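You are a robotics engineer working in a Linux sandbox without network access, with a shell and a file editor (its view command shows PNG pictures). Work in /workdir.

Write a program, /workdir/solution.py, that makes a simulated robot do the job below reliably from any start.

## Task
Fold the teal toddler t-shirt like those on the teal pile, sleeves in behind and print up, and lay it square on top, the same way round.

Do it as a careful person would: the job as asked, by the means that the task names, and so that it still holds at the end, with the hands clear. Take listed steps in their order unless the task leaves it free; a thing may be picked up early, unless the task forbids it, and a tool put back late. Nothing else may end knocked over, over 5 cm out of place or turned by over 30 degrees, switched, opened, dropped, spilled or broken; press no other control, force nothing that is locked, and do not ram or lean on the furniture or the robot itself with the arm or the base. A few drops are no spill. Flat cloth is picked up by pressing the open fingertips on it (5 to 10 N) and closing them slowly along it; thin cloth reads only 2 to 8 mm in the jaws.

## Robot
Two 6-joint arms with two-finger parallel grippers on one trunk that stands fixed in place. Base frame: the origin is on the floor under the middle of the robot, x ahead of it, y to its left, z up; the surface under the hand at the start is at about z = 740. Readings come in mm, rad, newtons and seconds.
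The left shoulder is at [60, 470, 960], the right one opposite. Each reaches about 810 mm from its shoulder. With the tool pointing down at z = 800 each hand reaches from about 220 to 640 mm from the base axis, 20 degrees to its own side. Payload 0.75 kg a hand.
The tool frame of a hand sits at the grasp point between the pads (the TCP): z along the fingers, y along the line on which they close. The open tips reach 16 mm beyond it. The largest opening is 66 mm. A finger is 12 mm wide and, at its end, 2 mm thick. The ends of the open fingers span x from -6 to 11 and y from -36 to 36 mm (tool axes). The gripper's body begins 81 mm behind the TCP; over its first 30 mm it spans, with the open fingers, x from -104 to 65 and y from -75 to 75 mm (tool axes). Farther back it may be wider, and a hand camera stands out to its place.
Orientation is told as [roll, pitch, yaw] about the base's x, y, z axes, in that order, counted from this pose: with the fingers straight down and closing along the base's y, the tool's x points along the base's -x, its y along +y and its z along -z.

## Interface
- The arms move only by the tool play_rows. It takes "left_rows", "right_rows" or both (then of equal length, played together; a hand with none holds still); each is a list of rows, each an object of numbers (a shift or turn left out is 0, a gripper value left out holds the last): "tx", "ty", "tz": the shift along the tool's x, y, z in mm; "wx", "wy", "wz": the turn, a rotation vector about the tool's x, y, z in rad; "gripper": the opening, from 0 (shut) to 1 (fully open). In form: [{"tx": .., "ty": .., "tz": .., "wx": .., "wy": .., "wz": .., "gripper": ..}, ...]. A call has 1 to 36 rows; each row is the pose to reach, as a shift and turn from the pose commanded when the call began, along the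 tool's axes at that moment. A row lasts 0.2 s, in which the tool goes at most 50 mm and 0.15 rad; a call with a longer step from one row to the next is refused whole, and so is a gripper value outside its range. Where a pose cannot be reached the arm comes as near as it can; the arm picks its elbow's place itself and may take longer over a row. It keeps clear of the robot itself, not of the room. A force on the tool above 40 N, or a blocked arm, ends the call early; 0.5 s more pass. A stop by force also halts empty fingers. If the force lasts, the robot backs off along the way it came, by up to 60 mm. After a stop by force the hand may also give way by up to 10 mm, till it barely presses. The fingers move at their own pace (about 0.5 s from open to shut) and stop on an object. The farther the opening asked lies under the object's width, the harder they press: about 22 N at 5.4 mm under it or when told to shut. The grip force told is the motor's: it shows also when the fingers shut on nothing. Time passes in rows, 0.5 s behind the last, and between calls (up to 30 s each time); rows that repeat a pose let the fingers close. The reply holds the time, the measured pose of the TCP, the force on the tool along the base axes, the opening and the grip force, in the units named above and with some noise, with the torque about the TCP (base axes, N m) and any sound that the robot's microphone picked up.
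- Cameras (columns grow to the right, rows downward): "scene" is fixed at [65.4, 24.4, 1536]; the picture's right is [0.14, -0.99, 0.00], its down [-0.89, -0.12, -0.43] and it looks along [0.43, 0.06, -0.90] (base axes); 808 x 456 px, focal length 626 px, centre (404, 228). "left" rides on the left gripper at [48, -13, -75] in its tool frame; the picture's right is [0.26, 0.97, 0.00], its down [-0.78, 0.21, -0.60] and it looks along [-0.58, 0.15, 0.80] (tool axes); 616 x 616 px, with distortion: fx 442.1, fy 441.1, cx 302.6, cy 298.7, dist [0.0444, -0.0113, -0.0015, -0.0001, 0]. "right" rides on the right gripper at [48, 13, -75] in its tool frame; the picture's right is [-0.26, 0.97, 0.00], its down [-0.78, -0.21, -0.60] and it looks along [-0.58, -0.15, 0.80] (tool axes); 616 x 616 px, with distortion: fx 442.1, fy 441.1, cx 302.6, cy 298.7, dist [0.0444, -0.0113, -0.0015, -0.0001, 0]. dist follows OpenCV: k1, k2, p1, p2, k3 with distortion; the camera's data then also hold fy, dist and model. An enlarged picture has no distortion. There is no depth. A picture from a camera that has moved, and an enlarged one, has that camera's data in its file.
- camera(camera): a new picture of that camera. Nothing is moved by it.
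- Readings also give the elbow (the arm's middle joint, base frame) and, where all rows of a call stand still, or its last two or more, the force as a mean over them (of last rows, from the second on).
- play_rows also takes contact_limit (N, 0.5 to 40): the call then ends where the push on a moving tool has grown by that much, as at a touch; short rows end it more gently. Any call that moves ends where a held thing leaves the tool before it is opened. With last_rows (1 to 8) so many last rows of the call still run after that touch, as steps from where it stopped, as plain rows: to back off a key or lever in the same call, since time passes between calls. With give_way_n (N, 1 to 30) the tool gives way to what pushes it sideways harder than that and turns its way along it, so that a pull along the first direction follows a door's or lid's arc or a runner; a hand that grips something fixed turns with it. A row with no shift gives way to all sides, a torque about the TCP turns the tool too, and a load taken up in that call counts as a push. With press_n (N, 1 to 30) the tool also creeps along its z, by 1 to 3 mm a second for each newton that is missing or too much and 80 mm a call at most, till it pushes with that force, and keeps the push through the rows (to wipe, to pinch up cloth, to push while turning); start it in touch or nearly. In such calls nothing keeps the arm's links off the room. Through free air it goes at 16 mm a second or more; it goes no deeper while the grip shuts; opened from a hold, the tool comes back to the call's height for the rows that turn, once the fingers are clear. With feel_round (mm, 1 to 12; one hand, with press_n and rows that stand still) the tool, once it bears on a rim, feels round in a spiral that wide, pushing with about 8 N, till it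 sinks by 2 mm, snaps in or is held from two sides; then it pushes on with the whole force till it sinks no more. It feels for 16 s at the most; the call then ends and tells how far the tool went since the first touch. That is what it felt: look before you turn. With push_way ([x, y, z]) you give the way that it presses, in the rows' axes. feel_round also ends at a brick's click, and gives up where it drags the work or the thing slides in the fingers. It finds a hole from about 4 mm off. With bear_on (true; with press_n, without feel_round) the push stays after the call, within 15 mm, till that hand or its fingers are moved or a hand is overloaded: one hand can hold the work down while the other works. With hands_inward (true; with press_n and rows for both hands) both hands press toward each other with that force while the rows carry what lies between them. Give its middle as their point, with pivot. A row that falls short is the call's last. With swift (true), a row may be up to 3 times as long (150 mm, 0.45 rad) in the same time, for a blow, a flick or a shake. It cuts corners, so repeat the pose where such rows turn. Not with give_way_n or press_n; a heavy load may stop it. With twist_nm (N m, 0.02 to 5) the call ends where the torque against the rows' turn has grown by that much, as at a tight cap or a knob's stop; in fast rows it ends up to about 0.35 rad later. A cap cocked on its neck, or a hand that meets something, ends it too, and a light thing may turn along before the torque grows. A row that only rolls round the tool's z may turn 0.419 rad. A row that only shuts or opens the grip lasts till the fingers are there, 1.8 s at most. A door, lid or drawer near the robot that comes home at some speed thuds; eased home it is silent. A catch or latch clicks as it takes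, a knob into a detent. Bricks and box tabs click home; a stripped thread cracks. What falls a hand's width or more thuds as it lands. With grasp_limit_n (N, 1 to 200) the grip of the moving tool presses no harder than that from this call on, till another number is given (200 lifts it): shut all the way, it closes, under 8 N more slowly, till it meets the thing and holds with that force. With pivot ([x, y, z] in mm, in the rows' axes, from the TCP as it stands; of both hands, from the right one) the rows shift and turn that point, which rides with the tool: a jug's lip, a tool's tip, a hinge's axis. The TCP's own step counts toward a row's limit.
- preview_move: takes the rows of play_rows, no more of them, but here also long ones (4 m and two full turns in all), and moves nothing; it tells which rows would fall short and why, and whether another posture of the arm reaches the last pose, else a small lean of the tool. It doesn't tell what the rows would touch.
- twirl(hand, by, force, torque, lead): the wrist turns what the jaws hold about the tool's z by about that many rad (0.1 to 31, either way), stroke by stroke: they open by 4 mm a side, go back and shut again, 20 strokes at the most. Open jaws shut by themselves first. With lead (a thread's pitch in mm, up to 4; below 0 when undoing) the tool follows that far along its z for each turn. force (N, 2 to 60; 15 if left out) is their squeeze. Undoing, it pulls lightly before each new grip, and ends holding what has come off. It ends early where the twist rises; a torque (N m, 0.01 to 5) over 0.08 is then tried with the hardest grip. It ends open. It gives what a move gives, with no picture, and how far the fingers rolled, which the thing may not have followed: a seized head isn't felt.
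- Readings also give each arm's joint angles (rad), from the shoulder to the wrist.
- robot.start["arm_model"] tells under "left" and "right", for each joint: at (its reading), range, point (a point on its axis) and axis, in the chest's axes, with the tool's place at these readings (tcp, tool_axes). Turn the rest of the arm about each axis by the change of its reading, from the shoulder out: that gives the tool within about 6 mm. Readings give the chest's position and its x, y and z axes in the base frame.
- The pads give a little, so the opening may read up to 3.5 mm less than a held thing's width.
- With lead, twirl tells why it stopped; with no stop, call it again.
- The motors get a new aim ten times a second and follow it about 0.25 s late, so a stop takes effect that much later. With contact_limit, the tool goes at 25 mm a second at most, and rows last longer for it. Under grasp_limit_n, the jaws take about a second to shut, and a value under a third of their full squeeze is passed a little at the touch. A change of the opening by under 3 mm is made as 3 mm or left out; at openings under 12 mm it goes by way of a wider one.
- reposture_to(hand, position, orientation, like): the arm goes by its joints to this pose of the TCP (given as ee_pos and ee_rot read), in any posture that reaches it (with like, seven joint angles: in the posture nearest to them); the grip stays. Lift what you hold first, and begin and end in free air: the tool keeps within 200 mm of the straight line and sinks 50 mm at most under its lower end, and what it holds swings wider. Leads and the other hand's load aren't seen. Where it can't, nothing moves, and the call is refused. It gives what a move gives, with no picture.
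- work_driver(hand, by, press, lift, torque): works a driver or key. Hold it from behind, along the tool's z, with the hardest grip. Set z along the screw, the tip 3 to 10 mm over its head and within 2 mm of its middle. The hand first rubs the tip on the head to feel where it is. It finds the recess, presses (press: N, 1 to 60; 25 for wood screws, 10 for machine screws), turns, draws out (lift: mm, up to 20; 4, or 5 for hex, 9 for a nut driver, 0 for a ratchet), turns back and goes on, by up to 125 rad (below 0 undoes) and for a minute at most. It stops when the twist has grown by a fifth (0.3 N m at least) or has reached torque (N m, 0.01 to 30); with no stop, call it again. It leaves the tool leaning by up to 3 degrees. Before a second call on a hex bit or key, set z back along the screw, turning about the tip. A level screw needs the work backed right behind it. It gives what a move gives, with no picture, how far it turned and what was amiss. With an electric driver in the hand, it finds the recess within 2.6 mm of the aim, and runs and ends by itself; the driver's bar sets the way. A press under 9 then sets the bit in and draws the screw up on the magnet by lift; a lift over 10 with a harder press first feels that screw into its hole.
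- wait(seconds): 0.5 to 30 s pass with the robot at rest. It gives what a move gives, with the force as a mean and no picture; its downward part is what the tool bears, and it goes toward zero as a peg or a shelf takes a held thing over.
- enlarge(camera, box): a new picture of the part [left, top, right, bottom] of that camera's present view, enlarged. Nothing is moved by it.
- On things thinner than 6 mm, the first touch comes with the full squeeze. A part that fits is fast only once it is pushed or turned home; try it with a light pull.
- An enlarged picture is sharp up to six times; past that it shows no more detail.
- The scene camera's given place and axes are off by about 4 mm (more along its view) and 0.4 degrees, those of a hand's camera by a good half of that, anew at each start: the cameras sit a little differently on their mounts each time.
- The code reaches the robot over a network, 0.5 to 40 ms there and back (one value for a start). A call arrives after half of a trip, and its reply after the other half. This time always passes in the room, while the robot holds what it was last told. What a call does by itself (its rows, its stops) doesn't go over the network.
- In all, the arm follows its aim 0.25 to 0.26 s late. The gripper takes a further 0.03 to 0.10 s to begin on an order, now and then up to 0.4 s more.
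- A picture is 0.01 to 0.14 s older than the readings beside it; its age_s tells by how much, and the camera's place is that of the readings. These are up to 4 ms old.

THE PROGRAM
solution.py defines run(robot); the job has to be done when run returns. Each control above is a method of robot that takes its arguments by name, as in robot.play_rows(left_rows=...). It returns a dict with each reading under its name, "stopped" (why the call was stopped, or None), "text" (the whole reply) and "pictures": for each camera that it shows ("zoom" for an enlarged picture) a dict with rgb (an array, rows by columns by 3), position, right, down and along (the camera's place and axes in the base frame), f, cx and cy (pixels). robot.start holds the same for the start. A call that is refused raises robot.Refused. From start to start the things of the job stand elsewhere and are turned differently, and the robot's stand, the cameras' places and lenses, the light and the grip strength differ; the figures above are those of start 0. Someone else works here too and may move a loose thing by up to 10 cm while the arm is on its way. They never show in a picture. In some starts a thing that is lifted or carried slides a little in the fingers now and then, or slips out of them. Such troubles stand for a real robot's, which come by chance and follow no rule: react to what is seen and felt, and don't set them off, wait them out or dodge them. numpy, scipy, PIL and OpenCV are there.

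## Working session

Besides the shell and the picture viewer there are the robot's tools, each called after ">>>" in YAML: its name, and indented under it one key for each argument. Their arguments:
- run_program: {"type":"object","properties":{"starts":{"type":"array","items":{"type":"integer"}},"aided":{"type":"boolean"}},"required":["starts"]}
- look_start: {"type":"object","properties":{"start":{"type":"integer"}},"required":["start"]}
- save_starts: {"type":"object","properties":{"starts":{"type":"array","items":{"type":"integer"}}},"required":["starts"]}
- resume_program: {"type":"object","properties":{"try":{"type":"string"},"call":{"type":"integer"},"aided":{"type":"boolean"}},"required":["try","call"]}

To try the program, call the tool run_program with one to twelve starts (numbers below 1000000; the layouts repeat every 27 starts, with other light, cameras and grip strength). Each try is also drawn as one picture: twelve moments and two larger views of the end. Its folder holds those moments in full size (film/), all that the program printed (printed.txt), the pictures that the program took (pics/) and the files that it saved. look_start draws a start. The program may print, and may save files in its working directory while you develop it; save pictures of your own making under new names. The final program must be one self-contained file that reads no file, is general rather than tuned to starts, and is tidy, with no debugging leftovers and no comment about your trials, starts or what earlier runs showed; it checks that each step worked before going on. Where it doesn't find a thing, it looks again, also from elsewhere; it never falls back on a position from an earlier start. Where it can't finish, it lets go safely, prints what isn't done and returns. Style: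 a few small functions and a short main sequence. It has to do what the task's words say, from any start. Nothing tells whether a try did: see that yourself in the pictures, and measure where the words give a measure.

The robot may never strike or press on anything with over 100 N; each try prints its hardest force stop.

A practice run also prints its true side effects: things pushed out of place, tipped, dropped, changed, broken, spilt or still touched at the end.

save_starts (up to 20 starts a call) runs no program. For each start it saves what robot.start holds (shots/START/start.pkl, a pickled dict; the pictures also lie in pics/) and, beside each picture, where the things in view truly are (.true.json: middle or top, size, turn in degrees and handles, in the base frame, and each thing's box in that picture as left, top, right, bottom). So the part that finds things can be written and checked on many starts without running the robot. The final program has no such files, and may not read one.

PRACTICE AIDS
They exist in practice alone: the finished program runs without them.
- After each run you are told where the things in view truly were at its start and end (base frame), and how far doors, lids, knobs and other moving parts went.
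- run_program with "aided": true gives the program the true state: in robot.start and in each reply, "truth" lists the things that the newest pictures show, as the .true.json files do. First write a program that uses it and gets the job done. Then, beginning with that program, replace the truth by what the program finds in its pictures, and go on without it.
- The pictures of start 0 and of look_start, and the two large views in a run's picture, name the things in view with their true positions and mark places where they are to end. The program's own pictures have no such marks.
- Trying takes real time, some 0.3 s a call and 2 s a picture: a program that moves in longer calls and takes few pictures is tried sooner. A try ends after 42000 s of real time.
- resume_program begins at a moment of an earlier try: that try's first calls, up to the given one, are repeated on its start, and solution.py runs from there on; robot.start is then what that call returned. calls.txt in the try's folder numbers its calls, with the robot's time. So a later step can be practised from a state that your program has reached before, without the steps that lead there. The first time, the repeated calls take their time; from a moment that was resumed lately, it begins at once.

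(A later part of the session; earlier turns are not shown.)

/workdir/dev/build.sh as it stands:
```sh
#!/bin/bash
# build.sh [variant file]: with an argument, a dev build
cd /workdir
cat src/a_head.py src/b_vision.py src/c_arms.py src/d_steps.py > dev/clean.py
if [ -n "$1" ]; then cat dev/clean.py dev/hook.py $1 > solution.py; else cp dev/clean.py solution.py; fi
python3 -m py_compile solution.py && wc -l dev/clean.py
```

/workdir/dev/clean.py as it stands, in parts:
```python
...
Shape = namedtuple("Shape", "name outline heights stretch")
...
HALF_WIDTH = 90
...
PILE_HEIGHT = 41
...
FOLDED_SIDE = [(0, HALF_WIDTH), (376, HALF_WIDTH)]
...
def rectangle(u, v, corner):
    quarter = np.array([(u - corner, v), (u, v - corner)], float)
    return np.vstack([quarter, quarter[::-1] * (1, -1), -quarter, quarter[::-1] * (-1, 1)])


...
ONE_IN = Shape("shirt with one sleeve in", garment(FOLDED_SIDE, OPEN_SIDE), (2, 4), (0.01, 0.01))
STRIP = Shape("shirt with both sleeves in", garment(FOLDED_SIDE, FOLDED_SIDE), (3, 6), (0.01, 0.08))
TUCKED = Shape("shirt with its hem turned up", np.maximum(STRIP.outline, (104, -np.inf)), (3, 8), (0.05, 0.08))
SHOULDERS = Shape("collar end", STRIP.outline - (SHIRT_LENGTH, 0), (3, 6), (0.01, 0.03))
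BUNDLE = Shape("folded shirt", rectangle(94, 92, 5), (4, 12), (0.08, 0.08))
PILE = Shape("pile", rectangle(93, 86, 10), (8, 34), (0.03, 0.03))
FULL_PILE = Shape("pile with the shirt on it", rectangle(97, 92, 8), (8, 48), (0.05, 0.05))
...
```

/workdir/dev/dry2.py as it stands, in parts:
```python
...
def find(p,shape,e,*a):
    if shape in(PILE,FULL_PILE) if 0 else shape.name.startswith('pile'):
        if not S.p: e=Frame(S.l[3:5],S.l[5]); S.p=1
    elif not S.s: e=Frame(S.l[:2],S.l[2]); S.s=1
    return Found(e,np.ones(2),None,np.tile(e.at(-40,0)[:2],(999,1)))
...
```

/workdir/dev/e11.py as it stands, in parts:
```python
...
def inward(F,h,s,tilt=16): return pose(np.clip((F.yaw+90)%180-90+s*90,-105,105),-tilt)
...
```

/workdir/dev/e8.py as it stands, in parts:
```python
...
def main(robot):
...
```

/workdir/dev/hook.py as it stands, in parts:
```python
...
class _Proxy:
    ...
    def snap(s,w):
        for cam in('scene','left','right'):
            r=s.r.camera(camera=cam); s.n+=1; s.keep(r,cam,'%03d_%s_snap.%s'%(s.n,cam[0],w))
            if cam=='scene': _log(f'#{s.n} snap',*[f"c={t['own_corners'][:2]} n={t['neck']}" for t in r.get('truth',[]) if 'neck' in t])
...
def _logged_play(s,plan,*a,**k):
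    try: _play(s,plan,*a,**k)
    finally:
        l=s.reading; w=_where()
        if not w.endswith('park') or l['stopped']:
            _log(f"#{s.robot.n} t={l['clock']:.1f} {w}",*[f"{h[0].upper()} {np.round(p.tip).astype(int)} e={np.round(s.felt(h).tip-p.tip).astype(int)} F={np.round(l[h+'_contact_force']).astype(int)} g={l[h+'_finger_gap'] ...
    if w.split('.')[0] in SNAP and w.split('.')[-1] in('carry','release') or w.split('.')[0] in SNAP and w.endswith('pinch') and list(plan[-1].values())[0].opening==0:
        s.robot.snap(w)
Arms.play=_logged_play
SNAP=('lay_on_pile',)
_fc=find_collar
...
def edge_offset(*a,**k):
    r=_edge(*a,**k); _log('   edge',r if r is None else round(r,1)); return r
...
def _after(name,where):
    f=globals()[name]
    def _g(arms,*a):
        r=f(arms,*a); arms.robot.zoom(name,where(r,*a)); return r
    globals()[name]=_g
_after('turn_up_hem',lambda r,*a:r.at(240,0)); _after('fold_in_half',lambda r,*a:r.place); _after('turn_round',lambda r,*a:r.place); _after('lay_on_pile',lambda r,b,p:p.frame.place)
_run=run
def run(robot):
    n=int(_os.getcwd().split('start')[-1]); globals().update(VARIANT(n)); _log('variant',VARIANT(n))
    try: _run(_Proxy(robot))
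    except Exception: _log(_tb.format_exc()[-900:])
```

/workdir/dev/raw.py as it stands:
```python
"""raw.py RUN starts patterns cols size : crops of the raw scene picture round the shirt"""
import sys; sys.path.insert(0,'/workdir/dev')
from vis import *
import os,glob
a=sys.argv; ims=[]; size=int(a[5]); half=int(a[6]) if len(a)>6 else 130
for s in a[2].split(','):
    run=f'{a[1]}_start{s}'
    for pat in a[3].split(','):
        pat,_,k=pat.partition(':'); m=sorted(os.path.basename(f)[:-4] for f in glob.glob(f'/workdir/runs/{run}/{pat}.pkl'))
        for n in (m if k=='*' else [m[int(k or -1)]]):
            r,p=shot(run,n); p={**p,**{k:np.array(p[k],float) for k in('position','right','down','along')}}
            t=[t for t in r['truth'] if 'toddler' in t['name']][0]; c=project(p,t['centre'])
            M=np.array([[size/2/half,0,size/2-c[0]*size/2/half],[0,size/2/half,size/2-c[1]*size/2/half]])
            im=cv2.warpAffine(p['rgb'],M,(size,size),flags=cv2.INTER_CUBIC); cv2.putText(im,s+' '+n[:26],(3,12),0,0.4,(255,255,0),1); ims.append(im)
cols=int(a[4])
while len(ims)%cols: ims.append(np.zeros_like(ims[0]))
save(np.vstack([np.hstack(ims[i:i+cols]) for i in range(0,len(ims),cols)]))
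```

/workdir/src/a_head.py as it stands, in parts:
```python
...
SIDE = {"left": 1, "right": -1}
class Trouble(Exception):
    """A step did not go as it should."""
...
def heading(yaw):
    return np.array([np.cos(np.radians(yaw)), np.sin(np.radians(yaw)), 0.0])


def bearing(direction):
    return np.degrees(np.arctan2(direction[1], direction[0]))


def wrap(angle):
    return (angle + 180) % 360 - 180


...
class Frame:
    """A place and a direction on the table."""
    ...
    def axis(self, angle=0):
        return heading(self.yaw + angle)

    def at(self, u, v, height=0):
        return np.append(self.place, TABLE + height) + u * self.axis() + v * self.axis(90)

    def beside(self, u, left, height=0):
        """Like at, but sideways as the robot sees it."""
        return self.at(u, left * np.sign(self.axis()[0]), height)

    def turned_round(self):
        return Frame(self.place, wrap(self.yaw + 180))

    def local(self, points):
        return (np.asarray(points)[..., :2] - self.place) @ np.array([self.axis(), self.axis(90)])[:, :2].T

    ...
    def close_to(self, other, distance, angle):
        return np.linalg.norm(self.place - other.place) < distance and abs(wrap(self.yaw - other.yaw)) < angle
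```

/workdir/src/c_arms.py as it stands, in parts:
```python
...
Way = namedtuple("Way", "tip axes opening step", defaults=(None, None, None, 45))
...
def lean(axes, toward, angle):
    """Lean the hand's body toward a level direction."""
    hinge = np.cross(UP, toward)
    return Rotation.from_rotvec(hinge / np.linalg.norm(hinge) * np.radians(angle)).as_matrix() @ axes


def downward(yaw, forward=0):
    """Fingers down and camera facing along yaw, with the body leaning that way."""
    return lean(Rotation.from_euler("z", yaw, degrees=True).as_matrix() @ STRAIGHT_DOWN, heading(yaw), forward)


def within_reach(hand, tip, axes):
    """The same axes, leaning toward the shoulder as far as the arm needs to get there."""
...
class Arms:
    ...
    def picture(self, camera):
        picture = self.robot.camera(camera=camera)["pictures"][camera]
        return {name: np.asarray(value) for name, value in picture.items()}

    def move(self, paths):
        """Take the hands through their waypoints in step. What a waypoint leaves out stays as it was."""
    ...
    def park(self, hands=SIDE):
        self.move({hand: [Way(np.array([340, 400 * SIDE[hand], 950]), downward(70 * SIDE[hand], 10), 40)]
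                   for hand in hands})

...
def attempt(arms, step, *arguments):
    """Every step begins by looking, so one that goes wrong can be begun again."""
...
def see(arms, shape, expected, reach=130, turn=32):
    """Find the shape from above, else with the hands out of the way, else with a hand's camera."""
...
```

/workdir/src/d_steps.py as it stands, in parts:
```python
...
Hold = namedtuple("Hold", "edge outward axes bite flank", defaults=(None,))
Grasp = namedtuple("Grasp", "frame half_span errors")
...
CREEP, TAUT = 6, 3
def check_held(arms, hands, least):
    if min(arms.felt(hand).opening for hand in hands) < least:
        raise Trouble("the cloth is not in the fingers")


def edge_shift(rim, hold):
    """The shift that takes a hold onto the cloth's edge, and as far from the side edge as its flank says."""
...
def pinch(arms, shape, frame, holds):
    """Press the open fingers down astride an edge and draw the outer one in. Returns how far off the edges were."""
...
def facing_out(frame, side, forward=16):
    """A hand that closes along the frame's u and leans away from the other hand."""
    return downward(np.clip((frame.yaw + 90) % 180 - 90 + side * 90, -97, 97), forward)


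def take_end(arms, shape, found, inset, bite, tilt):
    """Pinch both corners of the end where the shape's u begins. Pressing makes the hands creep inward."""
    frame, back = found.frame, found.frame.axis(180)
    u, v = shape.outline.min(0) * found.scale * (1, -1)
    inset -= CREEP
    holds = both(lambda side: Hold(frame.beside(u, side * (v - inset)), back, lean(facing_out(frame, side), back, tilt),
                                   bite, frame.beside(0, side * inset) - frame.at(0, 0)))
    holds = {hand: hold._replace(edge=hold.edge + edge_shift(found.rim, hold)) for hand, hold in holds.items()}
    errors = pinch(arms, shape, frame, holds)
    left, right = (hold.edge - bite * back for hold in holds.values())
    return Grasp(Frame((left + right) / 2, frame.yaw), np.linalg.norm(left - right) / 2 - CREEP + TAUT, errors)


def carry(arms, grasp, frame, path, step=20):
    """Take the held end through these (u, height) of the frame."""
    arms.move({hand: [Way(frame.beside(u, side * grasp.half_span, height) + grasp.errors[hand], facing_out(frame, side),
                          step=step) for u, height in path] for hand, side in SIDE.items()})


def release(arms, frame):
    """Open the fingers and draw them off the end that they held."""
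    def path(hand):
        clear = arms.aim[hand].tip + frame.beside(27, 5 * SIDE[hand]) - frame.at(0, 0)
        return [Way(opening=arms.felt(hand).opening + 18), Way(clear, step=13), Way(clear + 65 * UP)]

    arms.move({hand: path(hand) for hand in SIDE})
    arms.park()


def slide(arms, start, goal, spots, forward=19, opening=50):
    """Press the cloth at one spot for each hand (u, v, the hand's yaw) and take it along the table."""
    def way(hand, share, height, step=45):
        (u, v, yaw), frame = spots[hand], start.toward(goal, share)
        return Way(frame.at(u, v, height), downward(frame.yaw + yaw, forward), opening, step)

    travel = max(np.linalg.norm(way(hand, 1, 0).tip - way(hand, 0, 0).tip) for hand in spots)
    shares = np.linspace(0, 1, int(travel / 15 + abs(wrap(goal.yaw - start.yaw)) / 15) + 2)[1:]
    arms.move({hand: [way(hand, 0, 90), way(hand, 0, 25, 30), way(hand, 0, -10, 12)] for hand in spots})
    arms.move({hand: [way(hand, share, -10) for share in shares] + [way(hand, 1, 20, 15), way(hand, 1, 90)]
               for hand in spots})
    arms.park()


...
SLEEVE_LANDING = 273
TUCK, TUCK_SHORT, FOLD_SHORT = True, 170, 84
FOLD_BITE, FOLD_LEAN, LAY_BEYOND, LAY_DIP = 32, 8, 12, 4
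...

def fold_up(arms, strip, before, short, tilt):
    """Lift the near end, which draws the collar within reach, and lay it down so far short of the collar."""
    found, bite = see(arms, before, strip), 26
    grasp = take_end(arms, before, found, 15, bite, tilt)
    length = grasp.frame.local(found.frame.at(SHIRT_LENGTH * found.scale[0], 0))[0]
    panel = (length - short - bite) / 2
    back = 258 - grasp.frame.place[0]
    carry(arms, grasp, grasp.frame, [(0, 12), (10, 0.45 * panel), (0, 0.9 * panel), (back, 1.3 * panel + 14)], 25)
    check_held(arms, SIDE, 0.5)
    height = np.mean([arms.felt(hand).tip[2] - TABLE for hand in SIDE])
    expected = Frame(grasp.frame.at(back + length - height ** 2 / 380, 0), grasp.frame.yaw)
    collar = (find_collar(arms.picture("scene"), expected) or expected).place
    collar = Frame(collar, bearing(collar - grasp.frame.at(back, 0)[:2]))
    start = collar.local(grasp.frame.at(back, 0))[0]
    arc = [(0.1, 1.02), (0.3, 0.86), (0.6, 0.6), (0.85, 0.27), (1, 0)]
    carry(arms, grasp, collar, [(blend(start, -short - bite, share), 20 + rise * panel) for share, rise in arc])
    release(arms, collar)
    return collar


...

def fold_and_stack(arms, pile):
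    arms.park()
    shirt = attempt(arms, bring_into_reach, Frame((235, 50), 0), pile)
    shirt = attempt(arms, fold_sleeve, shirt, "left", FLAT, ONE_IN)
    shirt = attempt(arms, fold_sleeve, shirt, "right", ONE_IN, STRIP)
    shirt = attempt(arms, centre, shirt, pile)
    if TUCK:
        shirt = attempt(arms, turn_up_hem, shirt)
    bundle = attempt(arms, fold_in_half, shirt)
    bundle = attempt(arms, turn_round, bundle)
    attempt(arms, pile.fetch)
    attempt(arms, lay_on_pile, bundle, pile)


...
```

```bash
cd /workdir && cp src/d_steps.py dev/d_steps_028.py && cp src/c_arms.py dev/c_arms_028.py && python3 - <<'E'
import re
s=open('src/a_head.py').read()
s=s.replace('''TUCKED = Shape("shirt with its hem turned up", np.maximum(STRIP.outline, (104, -np.inf)), (3, 8), (0.05, 0.08))
''','''TUCKED = Shape("shirt with its hem turned up", np.maximum(STRIP.outline - (90, 0), (0, -np.inf)), (3, 8), (0.08, 0.08))
''')
s=s.replace('(3, 6), (0.01, 0.08))\nTUCKED','(3, 6), (0.03, 0.08))\nTUCKED')
s=s.replace('''BUNDLE = Shape("folded shirt", rectangle(94, 92, 5), (4, 12), (0.08, 0.08))''','''BUNDLE = Shape("folded shirt", np.maximum(STRIP.outline - (200, 0), (0, -np.inf)), (4, 12), (0.08, 0.08))''')
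open('src/a_head.py','w').write(s)

s=open('src/c_arms.py').read()
old=s[s.index('def take_end('):s.index('def carry(')]
new='''def take_end(arms, shape, found, inset, bite, tilt):
    """Pinch both corners of the near end of the shape. Pressing makes the hands creep inward."""
    frame, back, holds = found.frame, found.frame.axis(180), {}
    for hand, side in SIDE.items():
        aside, half_width = frame.beside(0, side) - frame.at(0, 0), HALF_WIDTH * found.scale[1]
        flank = half_width + (edge_offset(found.rim, frame.beside(24, side * half_width), aside, 18) or 0)
        v = min(flank, half_width + 3) - inset + CREEP
        hold = Hold(frame.beside(0, side * v), back, lean(facing_out(frame, side), back, tilt), bite, aside * (flank - v))
        holds[hand] = hold._replace(edge=hold.edge + edge_shift(found.rim, hold))
    errors = pinch(arms, shape, frame, holds)
    left, right = (hold.edge - bite * back for hold in holds.values())
    return Grasp(Frame((left + right) / 2, frame.yaw), np.linalg.norm(left - right) / 2 - CREEP + TAUT, errors)


'''
s=s.replace(old,new)
old=s[s.index('def carry('):s.index('def release(')]
new='''def carry(arms, grasp, frame, path, step=20):
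    """Take the held end through these (u, height, slack) of the frame."""
    arms.move({hand: [Way(frame.beside(u, side * (grasp.half_span - slack), height) + grasp.errors[hand],
                          facing_out(frame, side), step=step) for u, height, slack in path]
               for hand, side in SIDE.items()})


'''
s=s.replace(old,new)
s=s.replace("frame.beside(27, 5 * SIDE[hand])","frame.beside(27, ASIDE * SIDE[hand])")
open('src/c_arms.py','w').write(s)

s=open('src/d_steps.py').read()
s=s.replace('TUCK, TUCK_SHORT, FOLD_SHORT = True, 170, 84','TUCK_SHORT, FOLD_SHORT, TUCK_SLACK, FOLD_SLACK, TUCK_RISE, FOLD_RISE, TURN_YAW, ASIDE = 196, 72, 10, 0, 0.75, 0.75, 0, 0')
old=s[s.index('def fold_up('):s.index('def fold_and_stack(')]
new='''def collar_of(shape, found):
    return found.frame.at((shape.outline[:, 0].max() - 14) * found.scale[0], 0)


def fold_up(arms, frame, before, short, tilt, rise, slack):
    """Lift the near end and lay it down so far short of the collar."""
    found, bite = see(arms, before, frame), 26
    grasp = take_end(arms, before, found, 15, bite, tilt)
    collar = Frame(collar_of(before, found), found.frame.yaw)
    start = collar.local(grasp.frame.place)
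    panel = (-short - bite - start[0]) / 2
    arc = [(0, 0), (0.08, 0.38), (0.25, 0.76), (0.5, 1), (0.75, 0.76), (0.92, 0.36), (1, 0)]
    course = Frame(grasp.frame.place, bearing(collar.at(-short - bite, 0)[:2] - grasp.frame.place))
    for part in (arc[:4], arc[4:]):
        arms.move({hand: [Way(course.at(2 * panel * share, 0, 12 + 8 * share + high * rise * panel) + grasp.errors[hand]
                          + side * (grasp.half_span - slack * share) * collar.axis(90), facing_out(collar, side), step=20)
                      for share, high in part] for hand, side in SIDE.items()})
    check_held(arms, SIDE, 0.3)
    release(arms, collar)
    return Frame(collar.at(start[0] + panel, 0), collar.yaw)


def turn_up_hem(arms, strip):
    return see(arms, TUCKED, fold_up(arms, strip, STRIP, TUCK_SHORT, 2, TUCK_RISE, TUCK_SLACK)).frame


def draw_near(arms, tucked):
    for _ in range(3):
        tucked = see(arms, TUCKED, tucked).frame
        yaw = np.clip(tucked.yaw, -10, 10)
        goal = Frame((284 + abs(yaw), -120 * heading(yaw)[1]), yaw)
        if tucked.close_to(goal, 25, 6) and tucked.place[0] > goal.place[0] - 14:
            return tucked
        slide(arms, tucked, goal, {"left": (40, 0, 0)}, 0, 66)
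        tucked = goal
    raise Trouble("the shirt has not come within reach")


def fold_in_half(arms, tucked):
    return see(arms, BUNDLE, fold_up(arms, tucked, TUCKED, FOLD_SHORT, 4, FOLD_RISE, FOLD_SLACK)).frame


def turn_round(arms, bundle):
    """Turn the folded shirt on the table till its collar points to the robot."""
    ready = Frame((450, 106), 170)
    for _ in range(4):
        bundle = see(arms, BUNDLE, bundle, turn=100).frame
        if bundle.close_to(ready, 30, 14):
            return bundle
        turn = wrap(ready.yaw - bundle.yaw)
        yaw = (TURN_YAW + bundle.yaw + turn / 2 + 140) % 180 - 140 - turn / 2
        if yaw < -90:
            arms.move({"left": [Way(bundle.at(52, 0, 120), downward(-20))]})
        slide(arms, bundle, ready, {"left": (52, 0, yaw - bundle.yaw)}, 0, 66 if TURN_YAW == 0 else 58, yaw + turn < -90)
        bundle = ready
    raise Trouble("the shirt has not turned round")


def lay_on_pile(arms, bundle, pile):
    """Lift the shirt by its fold and lay it on the pile from the collar onward, which turns its print up."""
    target, found, bite = see(arms, PILE, pile.frame).frame, see(arms, BUNDLE, bundle), FOLD_BITE
    grasp = take_end(arms, BUNDLE, found, 20, bite, FOLD_LEAN)
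    length = found.frame.local(collar_of(BUNDLE, found))[0]
    hanging, onward = length - bite, target.turned_round()
    clear = hanging + PILE_HEIGHT + 40
    carry(arms, grasp, grasp.frame, [(0, 15, 0), (15, 0.45 * hanging, 0), (45, 0.8 * hanging, 0), (70, clear, 0)])
    check_held(arms, SIDE, 0.5)
    first, end = -length / 2 - LAY_BEYOND, length / 2 - bite
    carry(arms, grasp, onward, [(first, clear, 0)] * 3, 15)
    arc = [(first, hanging - LAY_DIP), (end - hanging, hanging - LAY_DIP - 8), (end - 25, 22), (end, 16)]
    carry(arms, grasp, onward, [(u, PILE_HEIGHT + height, 0) for u, height in arc], 15)
    pile.frame, pile.shape = target, FULL_PILE
    release(arms, onward)
    find(arms.picture("scene"), FULL_PILE, target)


'''
s=s.replace(old,new)
s=s.replace('''    if TUCK:
        shirt = attempt(arms, turn_up_hem, shirt)
''','''    shirt = attempt(arms, turn_up_hem, shirt)
    shirt = attempt(arms, draw_near, shirt)
''')
open('src/d_steps.py','w').write(s)

s=open('src/c_arms.py').read()
s=s.replace("def slide(arms, start, goal, spots, forward=19, opening=50):","def slide(arms, start, goal, spots, forward=19, opening=50, unwind=False):")
s=s.replace('''               for hand in spots})
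    arms.park()
''','''               for hand in spots})
    if unwind:
        arms.move({"left": [Way(axes=downward(-50))]})
    arms.park()
''')
open('src/c_arms.py','w').write(s)

s=open('dev/hook.py').read()
s=s.replace("_after('turn_up_hem',lambda r,*a:r.at(240,0)); _after('fold_in_half',lambda r,*a:r.place); _after('turn_round',lambda r,*a:r.place);","_after('turn_up_hem',lambda r,*a:r.at(140,0)); _after('fold_in_half',lambda r,*a:r.at(92,0)); _after('turn_round',lambda r,*a:r.at(92,0));")
s=s.replace("w.split('.')[-1] in('carry','release')","w.split('.')[-1] in('carry','release','fold_up')")
s=s.replace("for cam in('scene','left','right'):","for cam in CAMS:").replace("SNAP=('lay_on_pile',)","SNAP=('lay_on_pile',); CAMS=('scene',)")
s=s.replace("n=int(_os.getcwd().split('start')[-1]); globals()","n=int(_os.getcwd().split('start')[-1].split('_')[0]); globals()['RUN']=int(_os.path.basename(_os.getcwd()).split('_')[0]); globals()")
open('dev/hook.py','w').write(s)
E
cat > dev/v2.py <<'E'
def _parked(arms):
    for hand in SIDE:
        tip=np.array([340, 400 * SIDE[hand], 950.]); arms.aim[hand]=Way(tip,within_reach(hand,tip,downward(70*SIDE[hand],10)),40)
def fold_and_stack(arms,pile):
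    _parked(arms)
    shirt = attempt(arms, turn_up_hem, Frame((290,0),0))
    shirt = attempt(arms, draw_near, shirt)
    bundle = attempt(arms, fold_in_half, shirt)
    bundle = attempt(arms, turn_round, bundle)
    attempt(arms, pile.fetch)
    attempt(arms, lay_on_pile, bundle, pile)
    pile.home=None
def VARIANT(n):
    k=[108,109,110,112,113,115,116,118].index(n)
    return dict(SNAP=('turn_up_hem','fold_in_half','lay_on_pile'),TUCK_SHORT=[196,222][k%2],FOLD_SHORT=[72,60][k%2],TUCK_RISE=[.8,.5][k//2%2],FOLD_RISE=[.8,.5][k//2%2],TURN_YAW=[0,90][k//4])
E
dev/build.sh dev/v2.py; python3 dev/dry2.py 2>/dev/null | head -8;  python3 dev/dry2.py TURN_YAW=90 2>/dev/null | head -4
```

```text
714 dev/clean.py
0 154 {'left plate': (11.6, '50lay_on_pile.release')}
1 149 {'left lean': (4.0, '47lay_on_pile.carry'), 'right plate': (11.6, '49lay_on_pile.release')}
2 147 {'left plate': (11.6, '47lay_on_pile.release')}
3 151 {'left plate': (11.6, '47lay_on_pile.release'), 'right plate': (5.3, '51put_back.push.push_pile')}
4 143 {'left plate': (11.6, '46lay_on_pile.release'), 'right plate': (11.6, '46lay_on_pile.release')}
5 150 {'left plate': (11.6, '47lay_on_pile.release')}
6 151 {'left plate': (11.6, '47lay_on_pile.release')}
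7 160 {'left plate': (11.6, '52lay_on_pile.release')}
0 154 {'left plate': (11.6, '50lay_on_pile.release')}
1 149 {'left lean': (4.0, '47lay_on_pile.carry'), 'right plate': (11.6, '49lay_on_pile.release')}
2 147 {'left plate': (11.6, '47lay_on_pile.release')}
3 151 {'left plate': (11.6, '47lay_on_pile.release'), 'right plate': (5.3, '51put_back.push.push_pile')}Traceback (most recent call last):
  File "<stdin>", line 11, in <module>
ValueError: substring not found
```

```bash
cd /workdir && grep -n '^# ----' src/*.py && cat src/a_head.py src/b_vision.py src/c_arms.py src/d_steps.py > dev/main_028.py && mkdir -p dev/old && mv src/* dev/old/ && cp dev/main_028.py src/main.py && sed -i 's#^cat src/a_head.py.*#cp src/main.py dev/clean.py#' dev/build.sh && python3 - <<'E'
s=open('src/main.py').read()
def rep(a,b):
    global s
    assert a in s,a
    s=s.replace(a,b)
def span(a,b,new):
    global s
    s=s[:s.index(a)]+new+s[s.index(b):]
span('TUCKED = Shape','SHOULDERS = ','''TUCKED = Shape("shirt with its hem turned up", np.maximum(STRIP.outline - (90, 0), (0, -np.inf)), (3, 8), (0.08, 0.08))
''')
rep('FOLDED_SIDE, FOLDED_SIDE), (3, 6), (0.01, 0.08))','FOLDED_SIDE, FOLDED_SIDE), (3, 6), (0.03, 0.08))')
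span('BUNDLE = Shape','PILE = Shape("pile",','''BUNDLE = Shape("folded shirt", np.maximum(STRIP.outline - (200, 0), (0, -np.inf)), (4, 12), (0.08, 0.08))
''')
span('def take_end(','def release(','''def take_end(arms, shape, found, inset, bite, tilt):
    """Pinch both corners of the near end of the shape. Pressing makes the hands creep inward."""
    frame, back, holds = found.frame, found.frame.axis(180), {}
    for hand, side in SIDE.items():
        aside, half_width = frame.beside(0, side) - frame.at(0, 0), HALF_WIDTH * found.scale[1]
        flank = half_width + (edge_offset(found.rim, frame.beside(24, side * half_width), aside, 18) or 0)
        v = min(flank, half_width + 3) - inset + CREEP
        hold = Hold(frame.beside(0, side * v), back, lean(facing_out(frame, side), back, tilt), bite, aside * (flank - v))
        holds[hand] = hold._replace(edge=hold.edge + edge_shift(found.rim, hold))
    errors = pinch(arms, shape, frame, holds)
    left, right = (hold.edge - bite * back for hold in holds.values())
    return Grasp(Frame((left + right) / 2, frame.yaw), np.linalg.norm(left - right) / 2 - CREEP + TAUT, errors)


def carry(arms, grasp, frame, path, step=20):
    """Take the held end through these (u, height, slack) of the frame."""
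    arms.move({hand: [Way(frame.beside(u, side * (grasp.half_span - slack), height) + grasp.errors[hand],
                          facing_out(frame, side), step=step) for u, height, slack in path]
               for hand, side in SIDE.items()})


''')
rep("frame.beside(27, 5 * SIDE[hand])","frame.beside(27, ASIDE * SIDE[hand])")
rep('TUCK, TUCK_SHORT, FOLD_SHORT = True, 170, 84','TUCK_SHORT, FOLD_SHORT, TUCK_SLACK, FOLD_SLACK, TUCK_RISE, FOLD_RISE, TURN_YAW, ASIDE = 196, 72, 10, 0, 0.75, 0.75, 0, 0')
span('def fold_up(','def fold_and_stack(','''def collar_of(shape, found):
    return found.frame.at((shape.outline[:, 0].max() - 14) * found.scale[0], 0)


def fold_up(arms, frame, before, short, tilt, rise, slack):
    """Lift the near end and lay it down so far short of the collar."""
    found, bite = see(arms, before, frame), 26
    grasp = take_end(arms, before, found, 15, bite, tilt)
    collar = Frame(collar_of(before, found), found.frame.yaw)
    start = collar.local(grasp.frame.place)
    panel = (-short - bite - start[0]) / 2
    arc = [(0, 0), (0.08, 0.38), (0.25, 0.76), (0.5, 1), (0.75, 0.76), (0.92, 0.36), (1, 0)]
    course = Frame(grasp.frame.place, bearing(collar.at(-short - bite, 0)[:2] - grasp.frame.place))
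    for part in (arc[:4], arc[4:]):
        arms.move({hand: [Way(course.at(2 * panel * share, 0, 12 + 8 * share + high * rise * panel) + grasp.errors[hand]
                          + side * (grasp.half_span - slack * share) * collar.axis(90), facing_out(collar, side), step=20)
                      for share, high in part] for hand, side in SIDE.items()})
    check_held(arms, SIDE, 0.3)
    release(arms, collar)
    return Frame(collar.at(start[0] + panel, 0), collar.yaw)


def turn_up_hem(arms, strip):
    return see(arms, TUCKED, fold_up(arms, strip, STRIP, TUCK_SHORT, 2, TUCK_RISE, TUCK_SLACK)).frame


def draw_near(arms, tucked):
    for _ in range(3):
        tucked = see(arms, TUCKED, tucked).frame
        yaw = np.clip(tucked.yaw, -10, 10)
        goal = Frame((284 + abs(yaw), -120 * heading(yaw)[1]), yaw)
        if tucked.close_to(goal, 25, 6) and tucked.place[0] > goal.place[0] - 14:
            return tucked
        slide(arms, tucked, goal, {"left": (40, 0, 0)}, 0, 66)
        tucked = goal
    raise Trouble("the shirt has not come within reach")


def fold_in_half(arms, tucked):
    return see(arms, BUNDLE, fold_up(arms, tucked, TUCKED, FOLD_SHORT, 4, FOLD_RISE, FOLD_SLACK)).frame


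def turn_round(arms, bundle):
    """Turn the folded shirt on the table till its collar points to the robot."""
    ready = Frame((450, 106), 170)
    for _ in range(4):
        bundle = see(arms, BUNDLE, bundle, turn=100).frame
        if bundle.close_to(ready, 30, 14):
            return bundle
        turn = wrap(ready.yaw - bundle.yaw)
        yaw = (TURN_YAW + bundle.yaw + turn / 2 + 140) % 180 - 140 - turn / 2
        if yaw < -90:
            arms.move({"left": [Way(bundle.at(52, 0, 120), downward(-20))]})
        slide(arms, bundle, ready, {"left": (52, 0, yaw - bundle.yaw)}, 0, 66 if TURN_YAW == 0 else 58, yaw + turn < -90)
        bundle = ready
    raise Trouble("the shirt has not turned round")


def lay_on_pile(arms, bundle, pile):
    """Lift the shirt by its fold and lay it on the pile from the collar onward, which turns its print up."""
    target, found, bite = see(arms, PILE, pile.frame).frame, see(arms, BUNDLE, bundle), FOLD_BITE
    grasp = take_end(arms, BUNDLE, found, 20, bite, FOLD_LEAN)
    length = found.frame.local(collar_of(BUNDLE, found))[0]
    hanging, onward = length - bite, target.turned_round()
    clear = hanging + PILE_HEIGHT + 40
    carry(arms, grasp, grasp.frame, [(0, 15, 0), (15, 0.45 * hanging, 0), (45, 0.8 * hanging, 0), (70, clear, 0)])
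    check_held(arms, SIDE, 0.5)
    first, end = -length / 2 - LAY_BEYOND, length / 2 - bite
    carry(arms, grasp, onward, [(first, clear, 0)] * 3, 15)
    arc = [(first, hanging - LAY_DIP), (end - hanging, hanging - LAY_DIP - 8), (end - 25, 22), (end, 16)]
    carry(arms, grasp, onward, [(u, PILE_HEIGHT + height, 0) for u, height in arc], 15)
    pile.frame, pile.shape = target, FULL_PILE
    release(arms, onward)
    find(arms.picture("scene"), FULL_PILE, target)


''')
rep('''    if TUCK:
        shirt = attempt(arms, turn_up_hem, shirt)
''','''    shirt = attempt(arms, turn_up_hem, shirt)
    shirt = attempt(arms, draw_near, shirt)
''')
rep("def slide(arms, start, goal, spots, forward=19, opening=50):","def slide(arms, start, goal, spots, forward=19, opening=50, unwind=False):")
rep('''               for hand in spots})
    arms.park()
''','''               for hand in spots})
    if unwind:
        arms.move({"left": [Way(axes=downward(-50))]})
    arms.park()
''')
open('src/main.py','w').write(s)

s=open('dev/hook.py').read()
rep("_after('turn_up_hem',lambda r,*a:r.at(240,0)); _after('fold_in_half',lambda r,*a:r.place); _after('turn_round',lambda r,*a:r.place);","_after('turn_up_hem',lambda r,*a:r.at(140,0)); _after('fold_in_half',lambda r,*a:r.at(92,0)); _after('turn_round',lambda r,*a:r.at(92,0));")
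rep("w.split('.')[-1] in('carry','release')","w.split('.')[-1] in('carry','release','fold_up')")
rep("for cam in('scene','left','right'):","for cam in CAMS:"); rep("SNAP=('lay_on_pile',)","SNAP=('lay_on_pile',); CAMS=('scene',)")
rep("n=int(_os.getcwd().split('start')[-1]); globals()","n=int(_os.getcwd().split('start')[-1].split('_')[0]); globals()['RUN']=int(_os.path.basename(_os.getcwd()).split('_')[0]); globals()")
open('dev/hook.py','w').write(s)
E
dev/build.sh dev/v2.py; python3 dev/dry2.py 2>/dev/null | head -8;  python3 dev/dry2.py TURN_YAW=90 2>/dev/null | head -4; ls runs | tail -50 | tr '\n' ' '; grep -n 'resume\|felt(hand) for' dev/e1[0-4].py | head
```

```text
src/a_head.py:27:# ---------------------------------------------------------------- geometry
src/b_vision.py:1:# ---------------------------------------------------------------- shapes
src/b_vision.py:34:# ---------------------------------------------------------------- seeing
src/c_arms.py:1:# ---------------------------------------------------------------- moving
src/c_arms.py:122:# ---------------------------------------------------------------- looking
src/d_steps.py:1:# ---------------------------------------------------------------- handling cloth
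src/d_steps.py:97:# ---------------------------------------------------------------- moving the pile
src/d_steps.py:165:# ---------------------------------------------------------------- the steps
734 dev/clean.py
0 166 {'left plate': (11.6, '54lay_on_pile.release'), 'right plate': (12.5, '33fold_in_half.fold_up.take_end.pinch')}
1 165 {'left lean': (4.4, '52lay_on_pile.carry'), 'right plate': (11.6, '54lay_on_pile.release')}
2 159 {'left plate': (11.6, '51lay_on_pile.release')}
3 163 {'left plate': (11.6, '51lay_on_pile.release'), 'right plate': (5.3, '55put_back.push.push_pile')}
4 159 {'left plate': (11.6, '51lay_on_pile.release'), 'right plate': (11.8, '51lay_on_pile.release')}
5 162 {'left plate': (11.6, '51lay_on_pile.release')}
6 163 {'left plate': (11.6, '51lay_on_pile.release'), 'right plate': (12.1, '30fold_in_half.fold_up.take_end.pinch')}
7 175 {'left plate': (11.6, '57lay_on_pile.release')}
0 163 {'left plate': (11.6, '54lay_on_pile.release'), 'right plate': (12.5, '33fold_in_half.fold_up.take_end.pinch')}
1 161 {'left lean': (4.4, '51lay_on_pile.carry'), 'right plate': (11.6, '53lay_on_pile.release')}
2 156 {'left plate': (11.6, '51lay_on_pile.release')}
3 160 {'left plate': (11.6, '51lay_on_pile.release'), 'right plate': (5.3, '55put_back.push.push_pile')}
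024_start256 024_start283 024_start310 024_start40 024_start67 024_start94 025_start27 025_start28 025_start29 025_start30 025_start31 025_start32 025_start33 025_start34 025_start35 025_start36 025_start37 025_start38 026_start56 026_start57 026_start58 026_start59 026_start60 026_start61 026_start62 026_start63 026_start64 026_start65 026_start66 026_start67 027_start81 027_start82 027_start83 027_start84 027_start85 027_start86 027_start87 027_start88 027_start89 027_start90 027_start91 027_start92 028_start108 028_start109 028_start110 028_start112 028_start113 028_start115 028_start116 028_start118 
```

>>> resume_program:
  try: "runs/028_start113"
  call: 30
  aided: true

```text
start 113: the program ran to its end; ended at 173 s after 82 calls; force stops 0; side effects: pressed pile was pushed out of place; picture: runs/029_start113/film.png
truly, at the start (base frame, mm): teal toddler t-shirt middle [438.0, 50.0, 742.0], its own corners (two of the hem, then the upper outer ends) [[217.0, -77.0, 742.0], [251.0, 222.0, 742.0], [564.0, 267.0, 743.0], [512.0, -191.0, 743.0]], the middle of its top edge [617.0, 29.0, 742.0], 100% lying open; folded teal t-shirt middle [454.0, -429.0, 770.0], turned -81.0 degrees; folded teal t-shirt middle [459.0, -420.0, 750.0], turned -84.0 degrees
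truly, at the end (base frame, mm): teal toddler t-shirt middle [343.0, -145.0, 794.0], its own corners (two of the hem, then the upper outer ends) [[321.0, -20.0, 774.0], [418.0, -222.0, 782.0], [400.0, -122.0, 791.0], [392.0, -132.0, 783.0]], the middle of its top edge [449.0, -105.0, 780.0], 33% lying open; folded teal t-shirt middle [353.0, -141.0, 770.0], turned -67.0 degrees
```

>>> resume_program:
  try: "runs/028_start109"
  call: 34
  aided: true

```text
start 109: the program ran to its end; ended at 169 s after 77 calls; force stops 0; side effects: pressed pile was pushed out of place; picture: runs/030_start109/film.png
truly, at the start (base frame, mm): teal toddler t-shirt middle [433.0, 64.0, 742.0], its own corners (two of the hem, then the upper outer ends) [[233.0, -93.0, 742.0], [223.0, 208.0, 743.0], [526.0, 298.0, 743.0], [542.0, -162.0, 743.0]], the middle of its top edge [613.0, 70.0, 742.0], 100% lying open; folded teal t-shirt middle [320.0, -409.0, 770.0], turned -94.0 degrees; folded teal t-shirt middle [325.0, -404.0, 750.0], turned -96.0 degrees
truly, at the end (base frame, mm): teal toddler t-shirt middle [331.0, -142.0, 795.0], its own corners (two of the hem, then the upper outer ends) [[400.0, -71.0, 786.0], [375.0, -255.0, 778.0], [373.0, -125.0, 809.0], [379.0, -170.0, 793.0]], the middle of its top edge [432.0, -138.0, 782.0], 30% lying open; folded teal t-shirt middle [342.0, -137.0, 770.0], turned -89.0 degrees
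```

```bash
cd /workdir && ls runs | tail -4
```

```text
028_start116
028_start118
029_start113
030_start109
```

```bash
cd /workdir && ls -l --time-style=full-iso runs/029_start113/{002*,00*,log.txt,film.png} runs/030_start109/{log.txt,film.png} 2>/dev/null | cut -c30- | head; sed -i "s#run=f'{a\[1\]}_start{s}'#run=[os.path.basename(d) for i in a[1].split(',') for d in glob.glob(f'/workdir/runs/{i}_start{s}')][0]#" dev/raw.py; python3 dev/raw.py 029,030 113,109 '*_s_snap.turn_up*:*,*_s_turn_up_hem.see,*_s_snap.fold_in*:*,*_s_fold_in_half.see,*_s_turn_round.see,*_s_snap.lay*:*,*_s_lay_on_pile' 6 300 130
```

```text
026 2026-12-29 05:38:55.776740396 +0000 runs/029_start113/001_s_turn_up_hem.fold_up.see.pkl
479 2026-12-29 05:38:55.770363787 +0000 runs/029_start113/001_s_turn_up_hem.fold_up.see.png
306 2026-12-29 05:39:06.173429217 +0000 runs/029_start113/003_s_turn_up_hem.fold_up.take_end.pinch.check_unmoved.pkl
048 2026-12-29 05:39:06.166363320 +0000 runs/029_start113/003_s_turn_up_hem.fold_up.take_end.pinch.check_unmoved.png
413 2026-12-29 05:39:12.308558381 +0000 runs/029_start113/004_l_turn_up_hem.fold_up.take_end.pinch.pkl
056 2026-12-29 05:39:12.302363045 +0000 runs/029_start113/004_l_turn_up_hem.fold_up.take_end.pinch.png
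414 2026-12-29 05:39:14.643501506 +0000 runs/029_start113/005_r_turn_up_hem.fold_up.take_end.pinch.pkl
390 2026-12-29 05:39:14.638362940 +0000 runs/029_start113/005_r_turn_up_hem.fold_up.take_end.pinch.png
306 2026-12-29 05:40:08.848078351 +0000 runs/029_start113/008_s_snap.turn_up_hem.fold_up.take_end.pinch.pkl
582 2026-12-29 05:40:08.842360506 +0000 runs/029_start113/008_s_snap.turn_up_hem.fold_up.take_end.pinch.png
```

View /workdir/m.png

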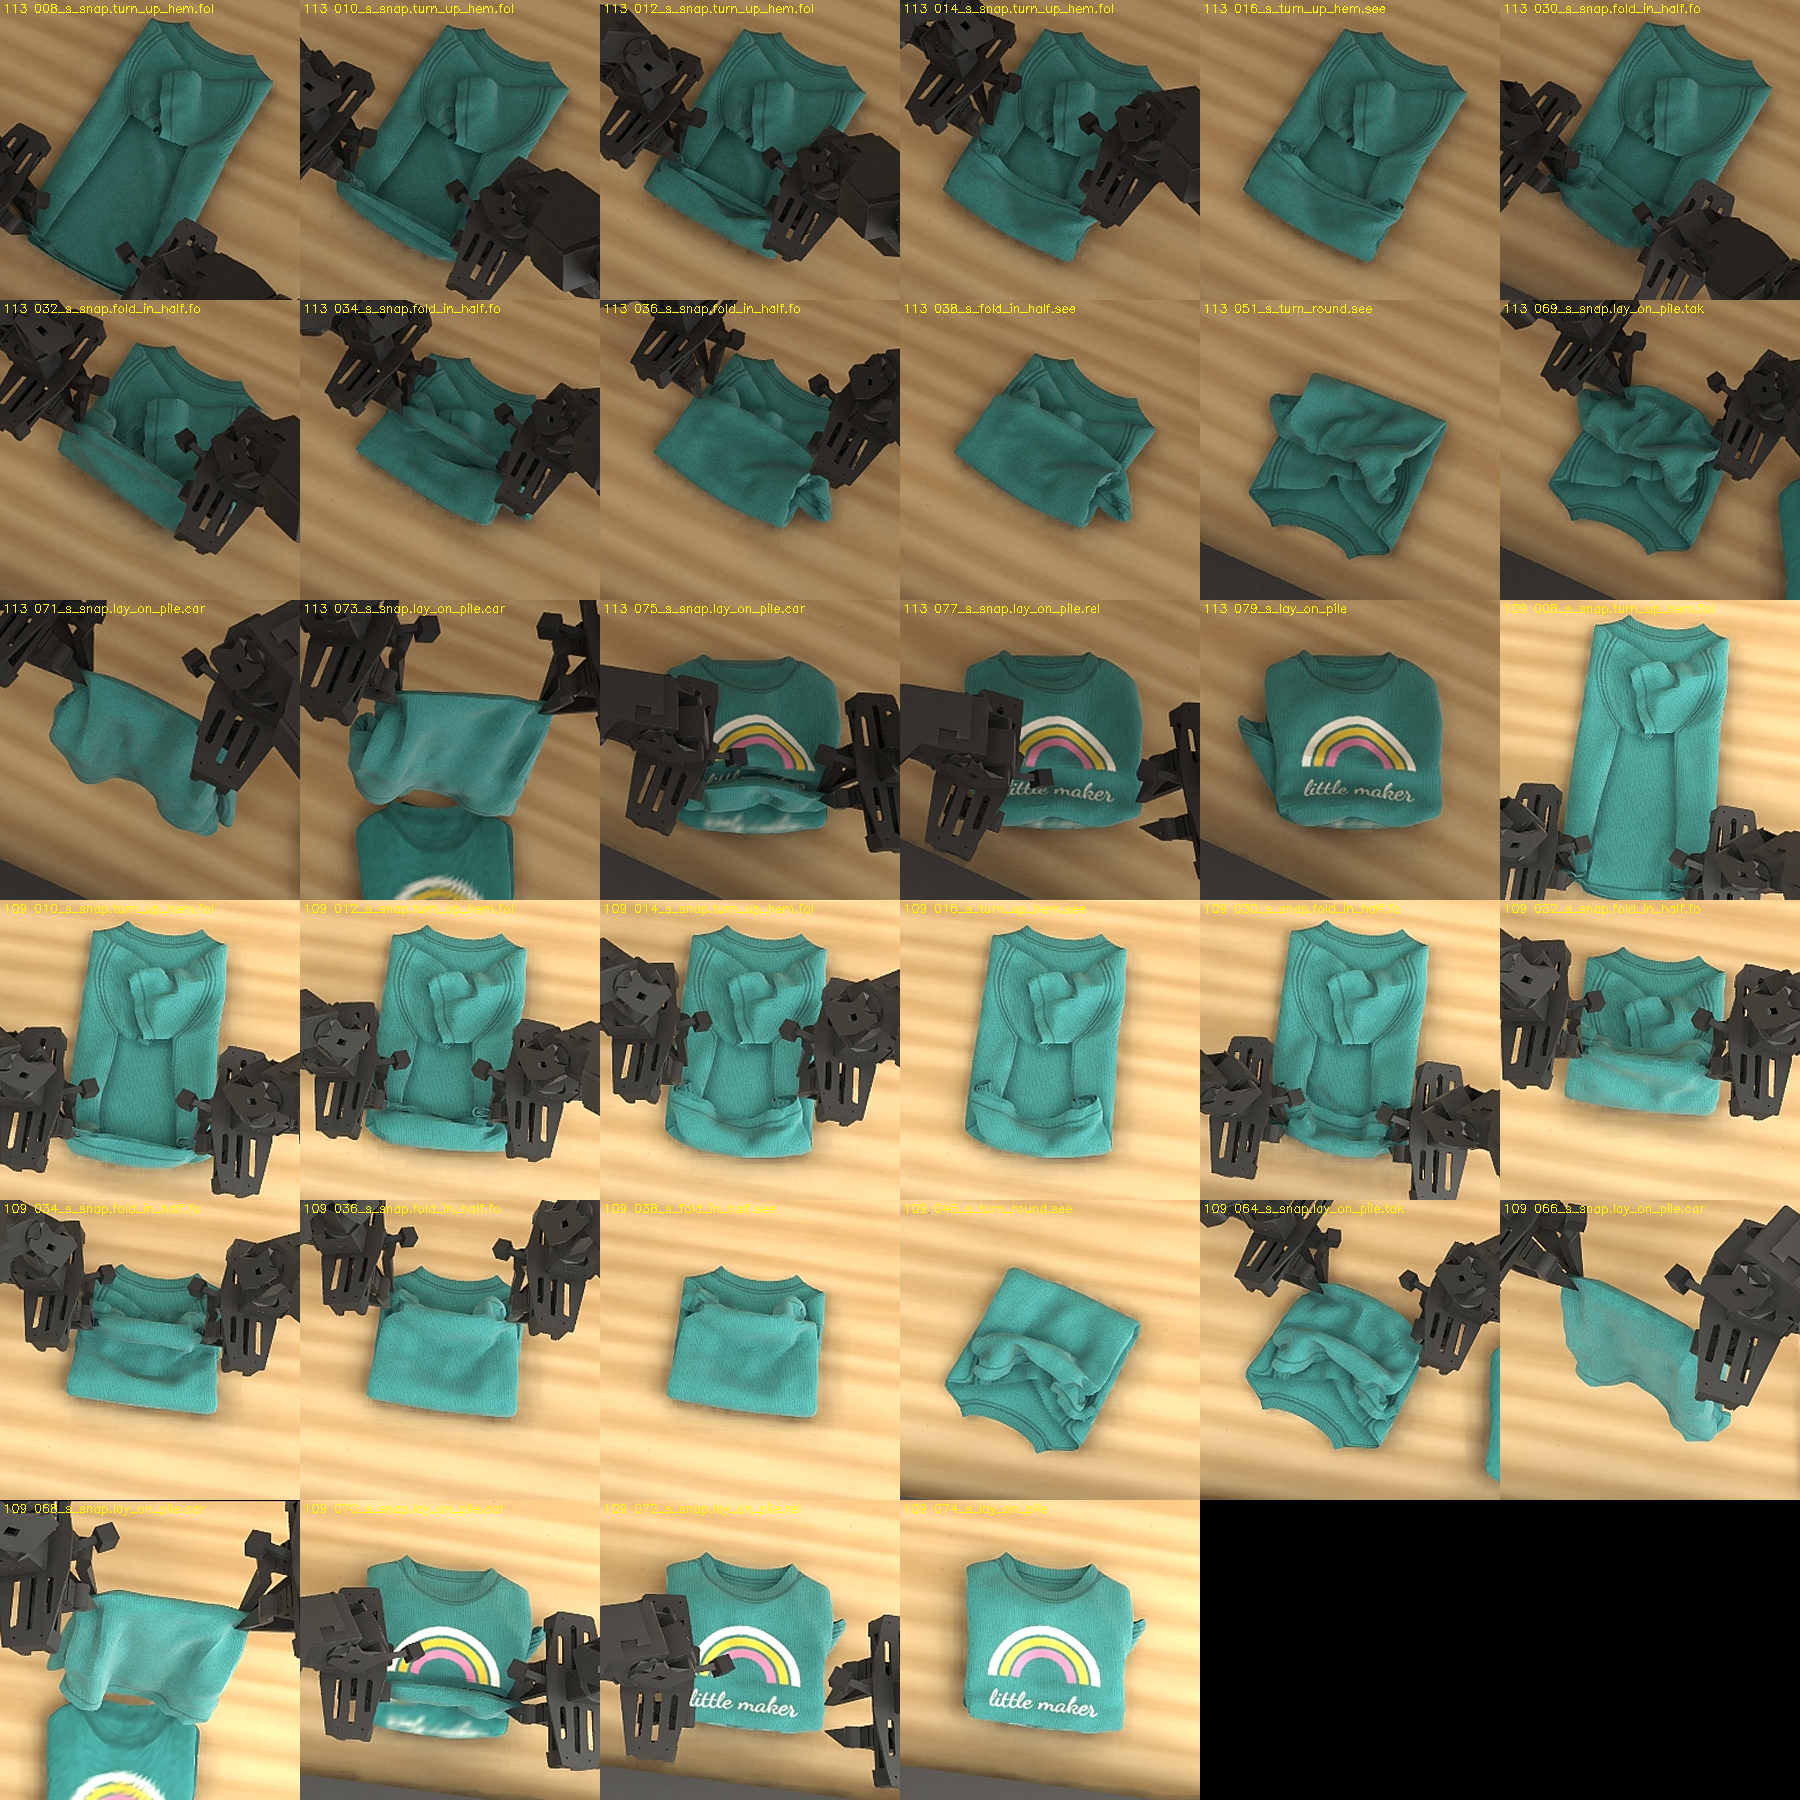

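```bash
cd /workdir && sed -n '/^def turn_round/,/^def lay_on/p' dev/d_steps_M.py; grep -n 'def slide' -A16 dev/d_steps_M.py | head -30; ls runs/026_start56 | grep -v pkl | tr '\n' ' ' | cut -c1-2500
```

```text
def turn_round(arms, bundle):
    """Turn the folded shirt on the table till its collar points to the robot."""
    ready = Frame((360, 122), 170)
    for _ in range(5):
        bundle = see(arms, BUNDLE, bundle, turn=44).frame
        if bundle.close_to(ready, 35, 12):
            return bundle
        turn = wrap(ready.yaw - bundle.yaw)
        if ONE_HAND_TURN:
            goal = Frame(ready.place, bundle.yaw + turn * 0.999)
            slide(arms, bundle, goal, {"left": (0, 0, -45 - turn / 2 - bundle.yaw)}, 0, 66)
        else:
            goal = Frame((385, 30), bundle.yaw + turn / 2) if abs(turn) > 100 else ready
            angle = 90 - wrap(goal.yaw - bundle.yaw) / 2 - bundle.yaw
            u, v, _ = 64 * heading(angle)
            slide(arms, bundle, goal, {"left": (u, v, angle - 28), "right": (-u, -v, angle - 152)})
        bundle = goal
    raise Trouble("the shirt has not turned round")


def lay_on_pile(arms, bundle, pile):
38:def slide(arms, start, goal, spots, forward=19, opening=50):
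39-    """Press the cloth at one spot for each hand (u, v, the hand's yaw) and take it along the table."""
40-    def way(hand, share, height, step=45):
41-        (u, v, yaw), frame = spots[hand], start.toward(goal, share)
42-        return Way(frame.at(u, v, height), downward(frame.yaw + yaw, forward), opening, step)
43-
44-    travel = max(np.linalg.norm(way(hand, 1, 0).tip - way(hand, 0, 0).tip) for hand in spots)
45-    shares = np.linspace(0, 1, int(travel / 15 + abs(wrap(goal.yaw - start.yaw)) / 15) + 2)[1:]
46-    arms.move({hand: [way(hand, 0, 90), way(hand, 0, 25, 30), way(hand, 0, -10, 12)] for hand in spots})
47-    arms.move({hand: [way(hand, share, -10) for share in shares] + [way(hand, 1, 20, 15), way(hand, 1, 90)]
48-               for hand in spots})
49-    arms.park()
50-
51-
52-# ---------------------------------------------------------------- moving the pile
53-
54-def push_pile(arms, start, goal, back=0):
002_s_bring_into_reach.see.png 003_s_fold_sleeve.see.png 005_s_fold_sleeve.pinch.check_unmoved.png 006_l_fold_sleeve.pinch.edge_shift.png 012_s_fold_sleeve.see.png 013_s_fold_sleeve.see.png 015_s_fold_sleeve.pinch.check_unmoved.png 016_r_fold_sleeve.pinch.edge_shift.png 022_s_fold_sleeve.see.png 023_s_centre.see.png 025_r_centre.make_room.spot_pile.look_down.png 027_r_centre.make_room.spot_pile.look_down.png 031_s_centre.see.png 032_s_fold_in_half.see.png 034_s_fold_in_half.pinch.check_unmoved.png 035_l_fold_in_half.pinch.edge_shift.png 036_r_fold_in_half.pinch.edge_shift.png 040_s_fold_in_half.png 044_s_fold_in_half.see.png 046_s_turn_round.see.png 050_s_turn_round.see.png 054_s_turn_round.see.png 057_r_fetch.spot.spot_pile.look_down.png 061_s_fetch.see.png 062_s_lay_on_pile.see.png 063_s_lay_on_pile.see.png 065_s_lay_on_pile.pinch.check_unmoved.png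 066_l_lay_on_pile.pinch.edge_shift.png 067_r_lay_on_pile.pinch.edge_shift.png 072_s_lay_on_pile.png 074_s_lay_on_pile.png 076_s_lay_on_pile.png 079_s_lay_on_pile.png 082_r_put_back.spot.spot_pile.look_down.png 086_r_put_back.spot.spot_pile.look_down.png calls.txt film film.png fold_in_half.png lay_on_pile.png log.txt pics printed.txt solution.py turn_round.png 
```

```bash
cd /workdir && ls runs/026_start*/lay_on_pile.png; grep -h variant runs/026_start*/log.txt | cut -c1-150; python3 dev/g.py 026 56,58,60,62,64,66 '*_s_centre.see,fold_in_half,turn_round,lay_on_pile' 8 240 
```

```text
runs/026_start56/lay_on_pile.png
runs/026_start58/lay_on_pile.png
runs/026_start60/lay_on_pile.png
runs/026_start62/lay_on_pile.png
runs/026_start64/lay_on_pile.png
runs/026_start66/lay_on_pile.png
variant {'ONE_HAND_TURN': False, 'LAY_BEYOND': 5, 'LAY_DIP': 4}
variant {'ONE_HAND_TURN': True, 'LAY_BEYOND': 5, 'LAY_DIP': 4}
variant {'ONE_HAND_TURN': False, 'LAY_BEYOND': 30, 'LAY_DIP': 20}
variant {'ONE_HAND_TURN': True, 'LAY_BEYOND': 30, 'LAY_DIP': 20}
variant {'ONE_HAND_TURN': False, 'LAY_BEYOND': 20, 'LAY_DIP': 12}
variant {'ONE_HAND_TURN': True, 'LAY_BEYOND': 20, 'LAY_DIP': 12}
variant {'ONE_HAND_TURN': False, 'LAY_BEYOND': 5, 'LAY_DIP': 4}
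variant {'ONE_HAND_TURN': True, 'LAY_BEYOND': 5, 'LAY_DIP': 4}
variant {'ONE_HAND_TURN': False, 'LAY_BEYOND': 30, 'LAY_DIP': 20}
variant {'ONE_HAND_TURN': True, 'LAY_BEYOND': 30, 'LAY_DIP': 20}
variant {'ONE_HAND_TURN': False, 'LAY_BEYOND': 20, 'LAY_DIP': 12}
variant {'ONE_HAND_TURN': True, 'LAY_BEYOND': 20, 'LAY_DIP': 12}
```

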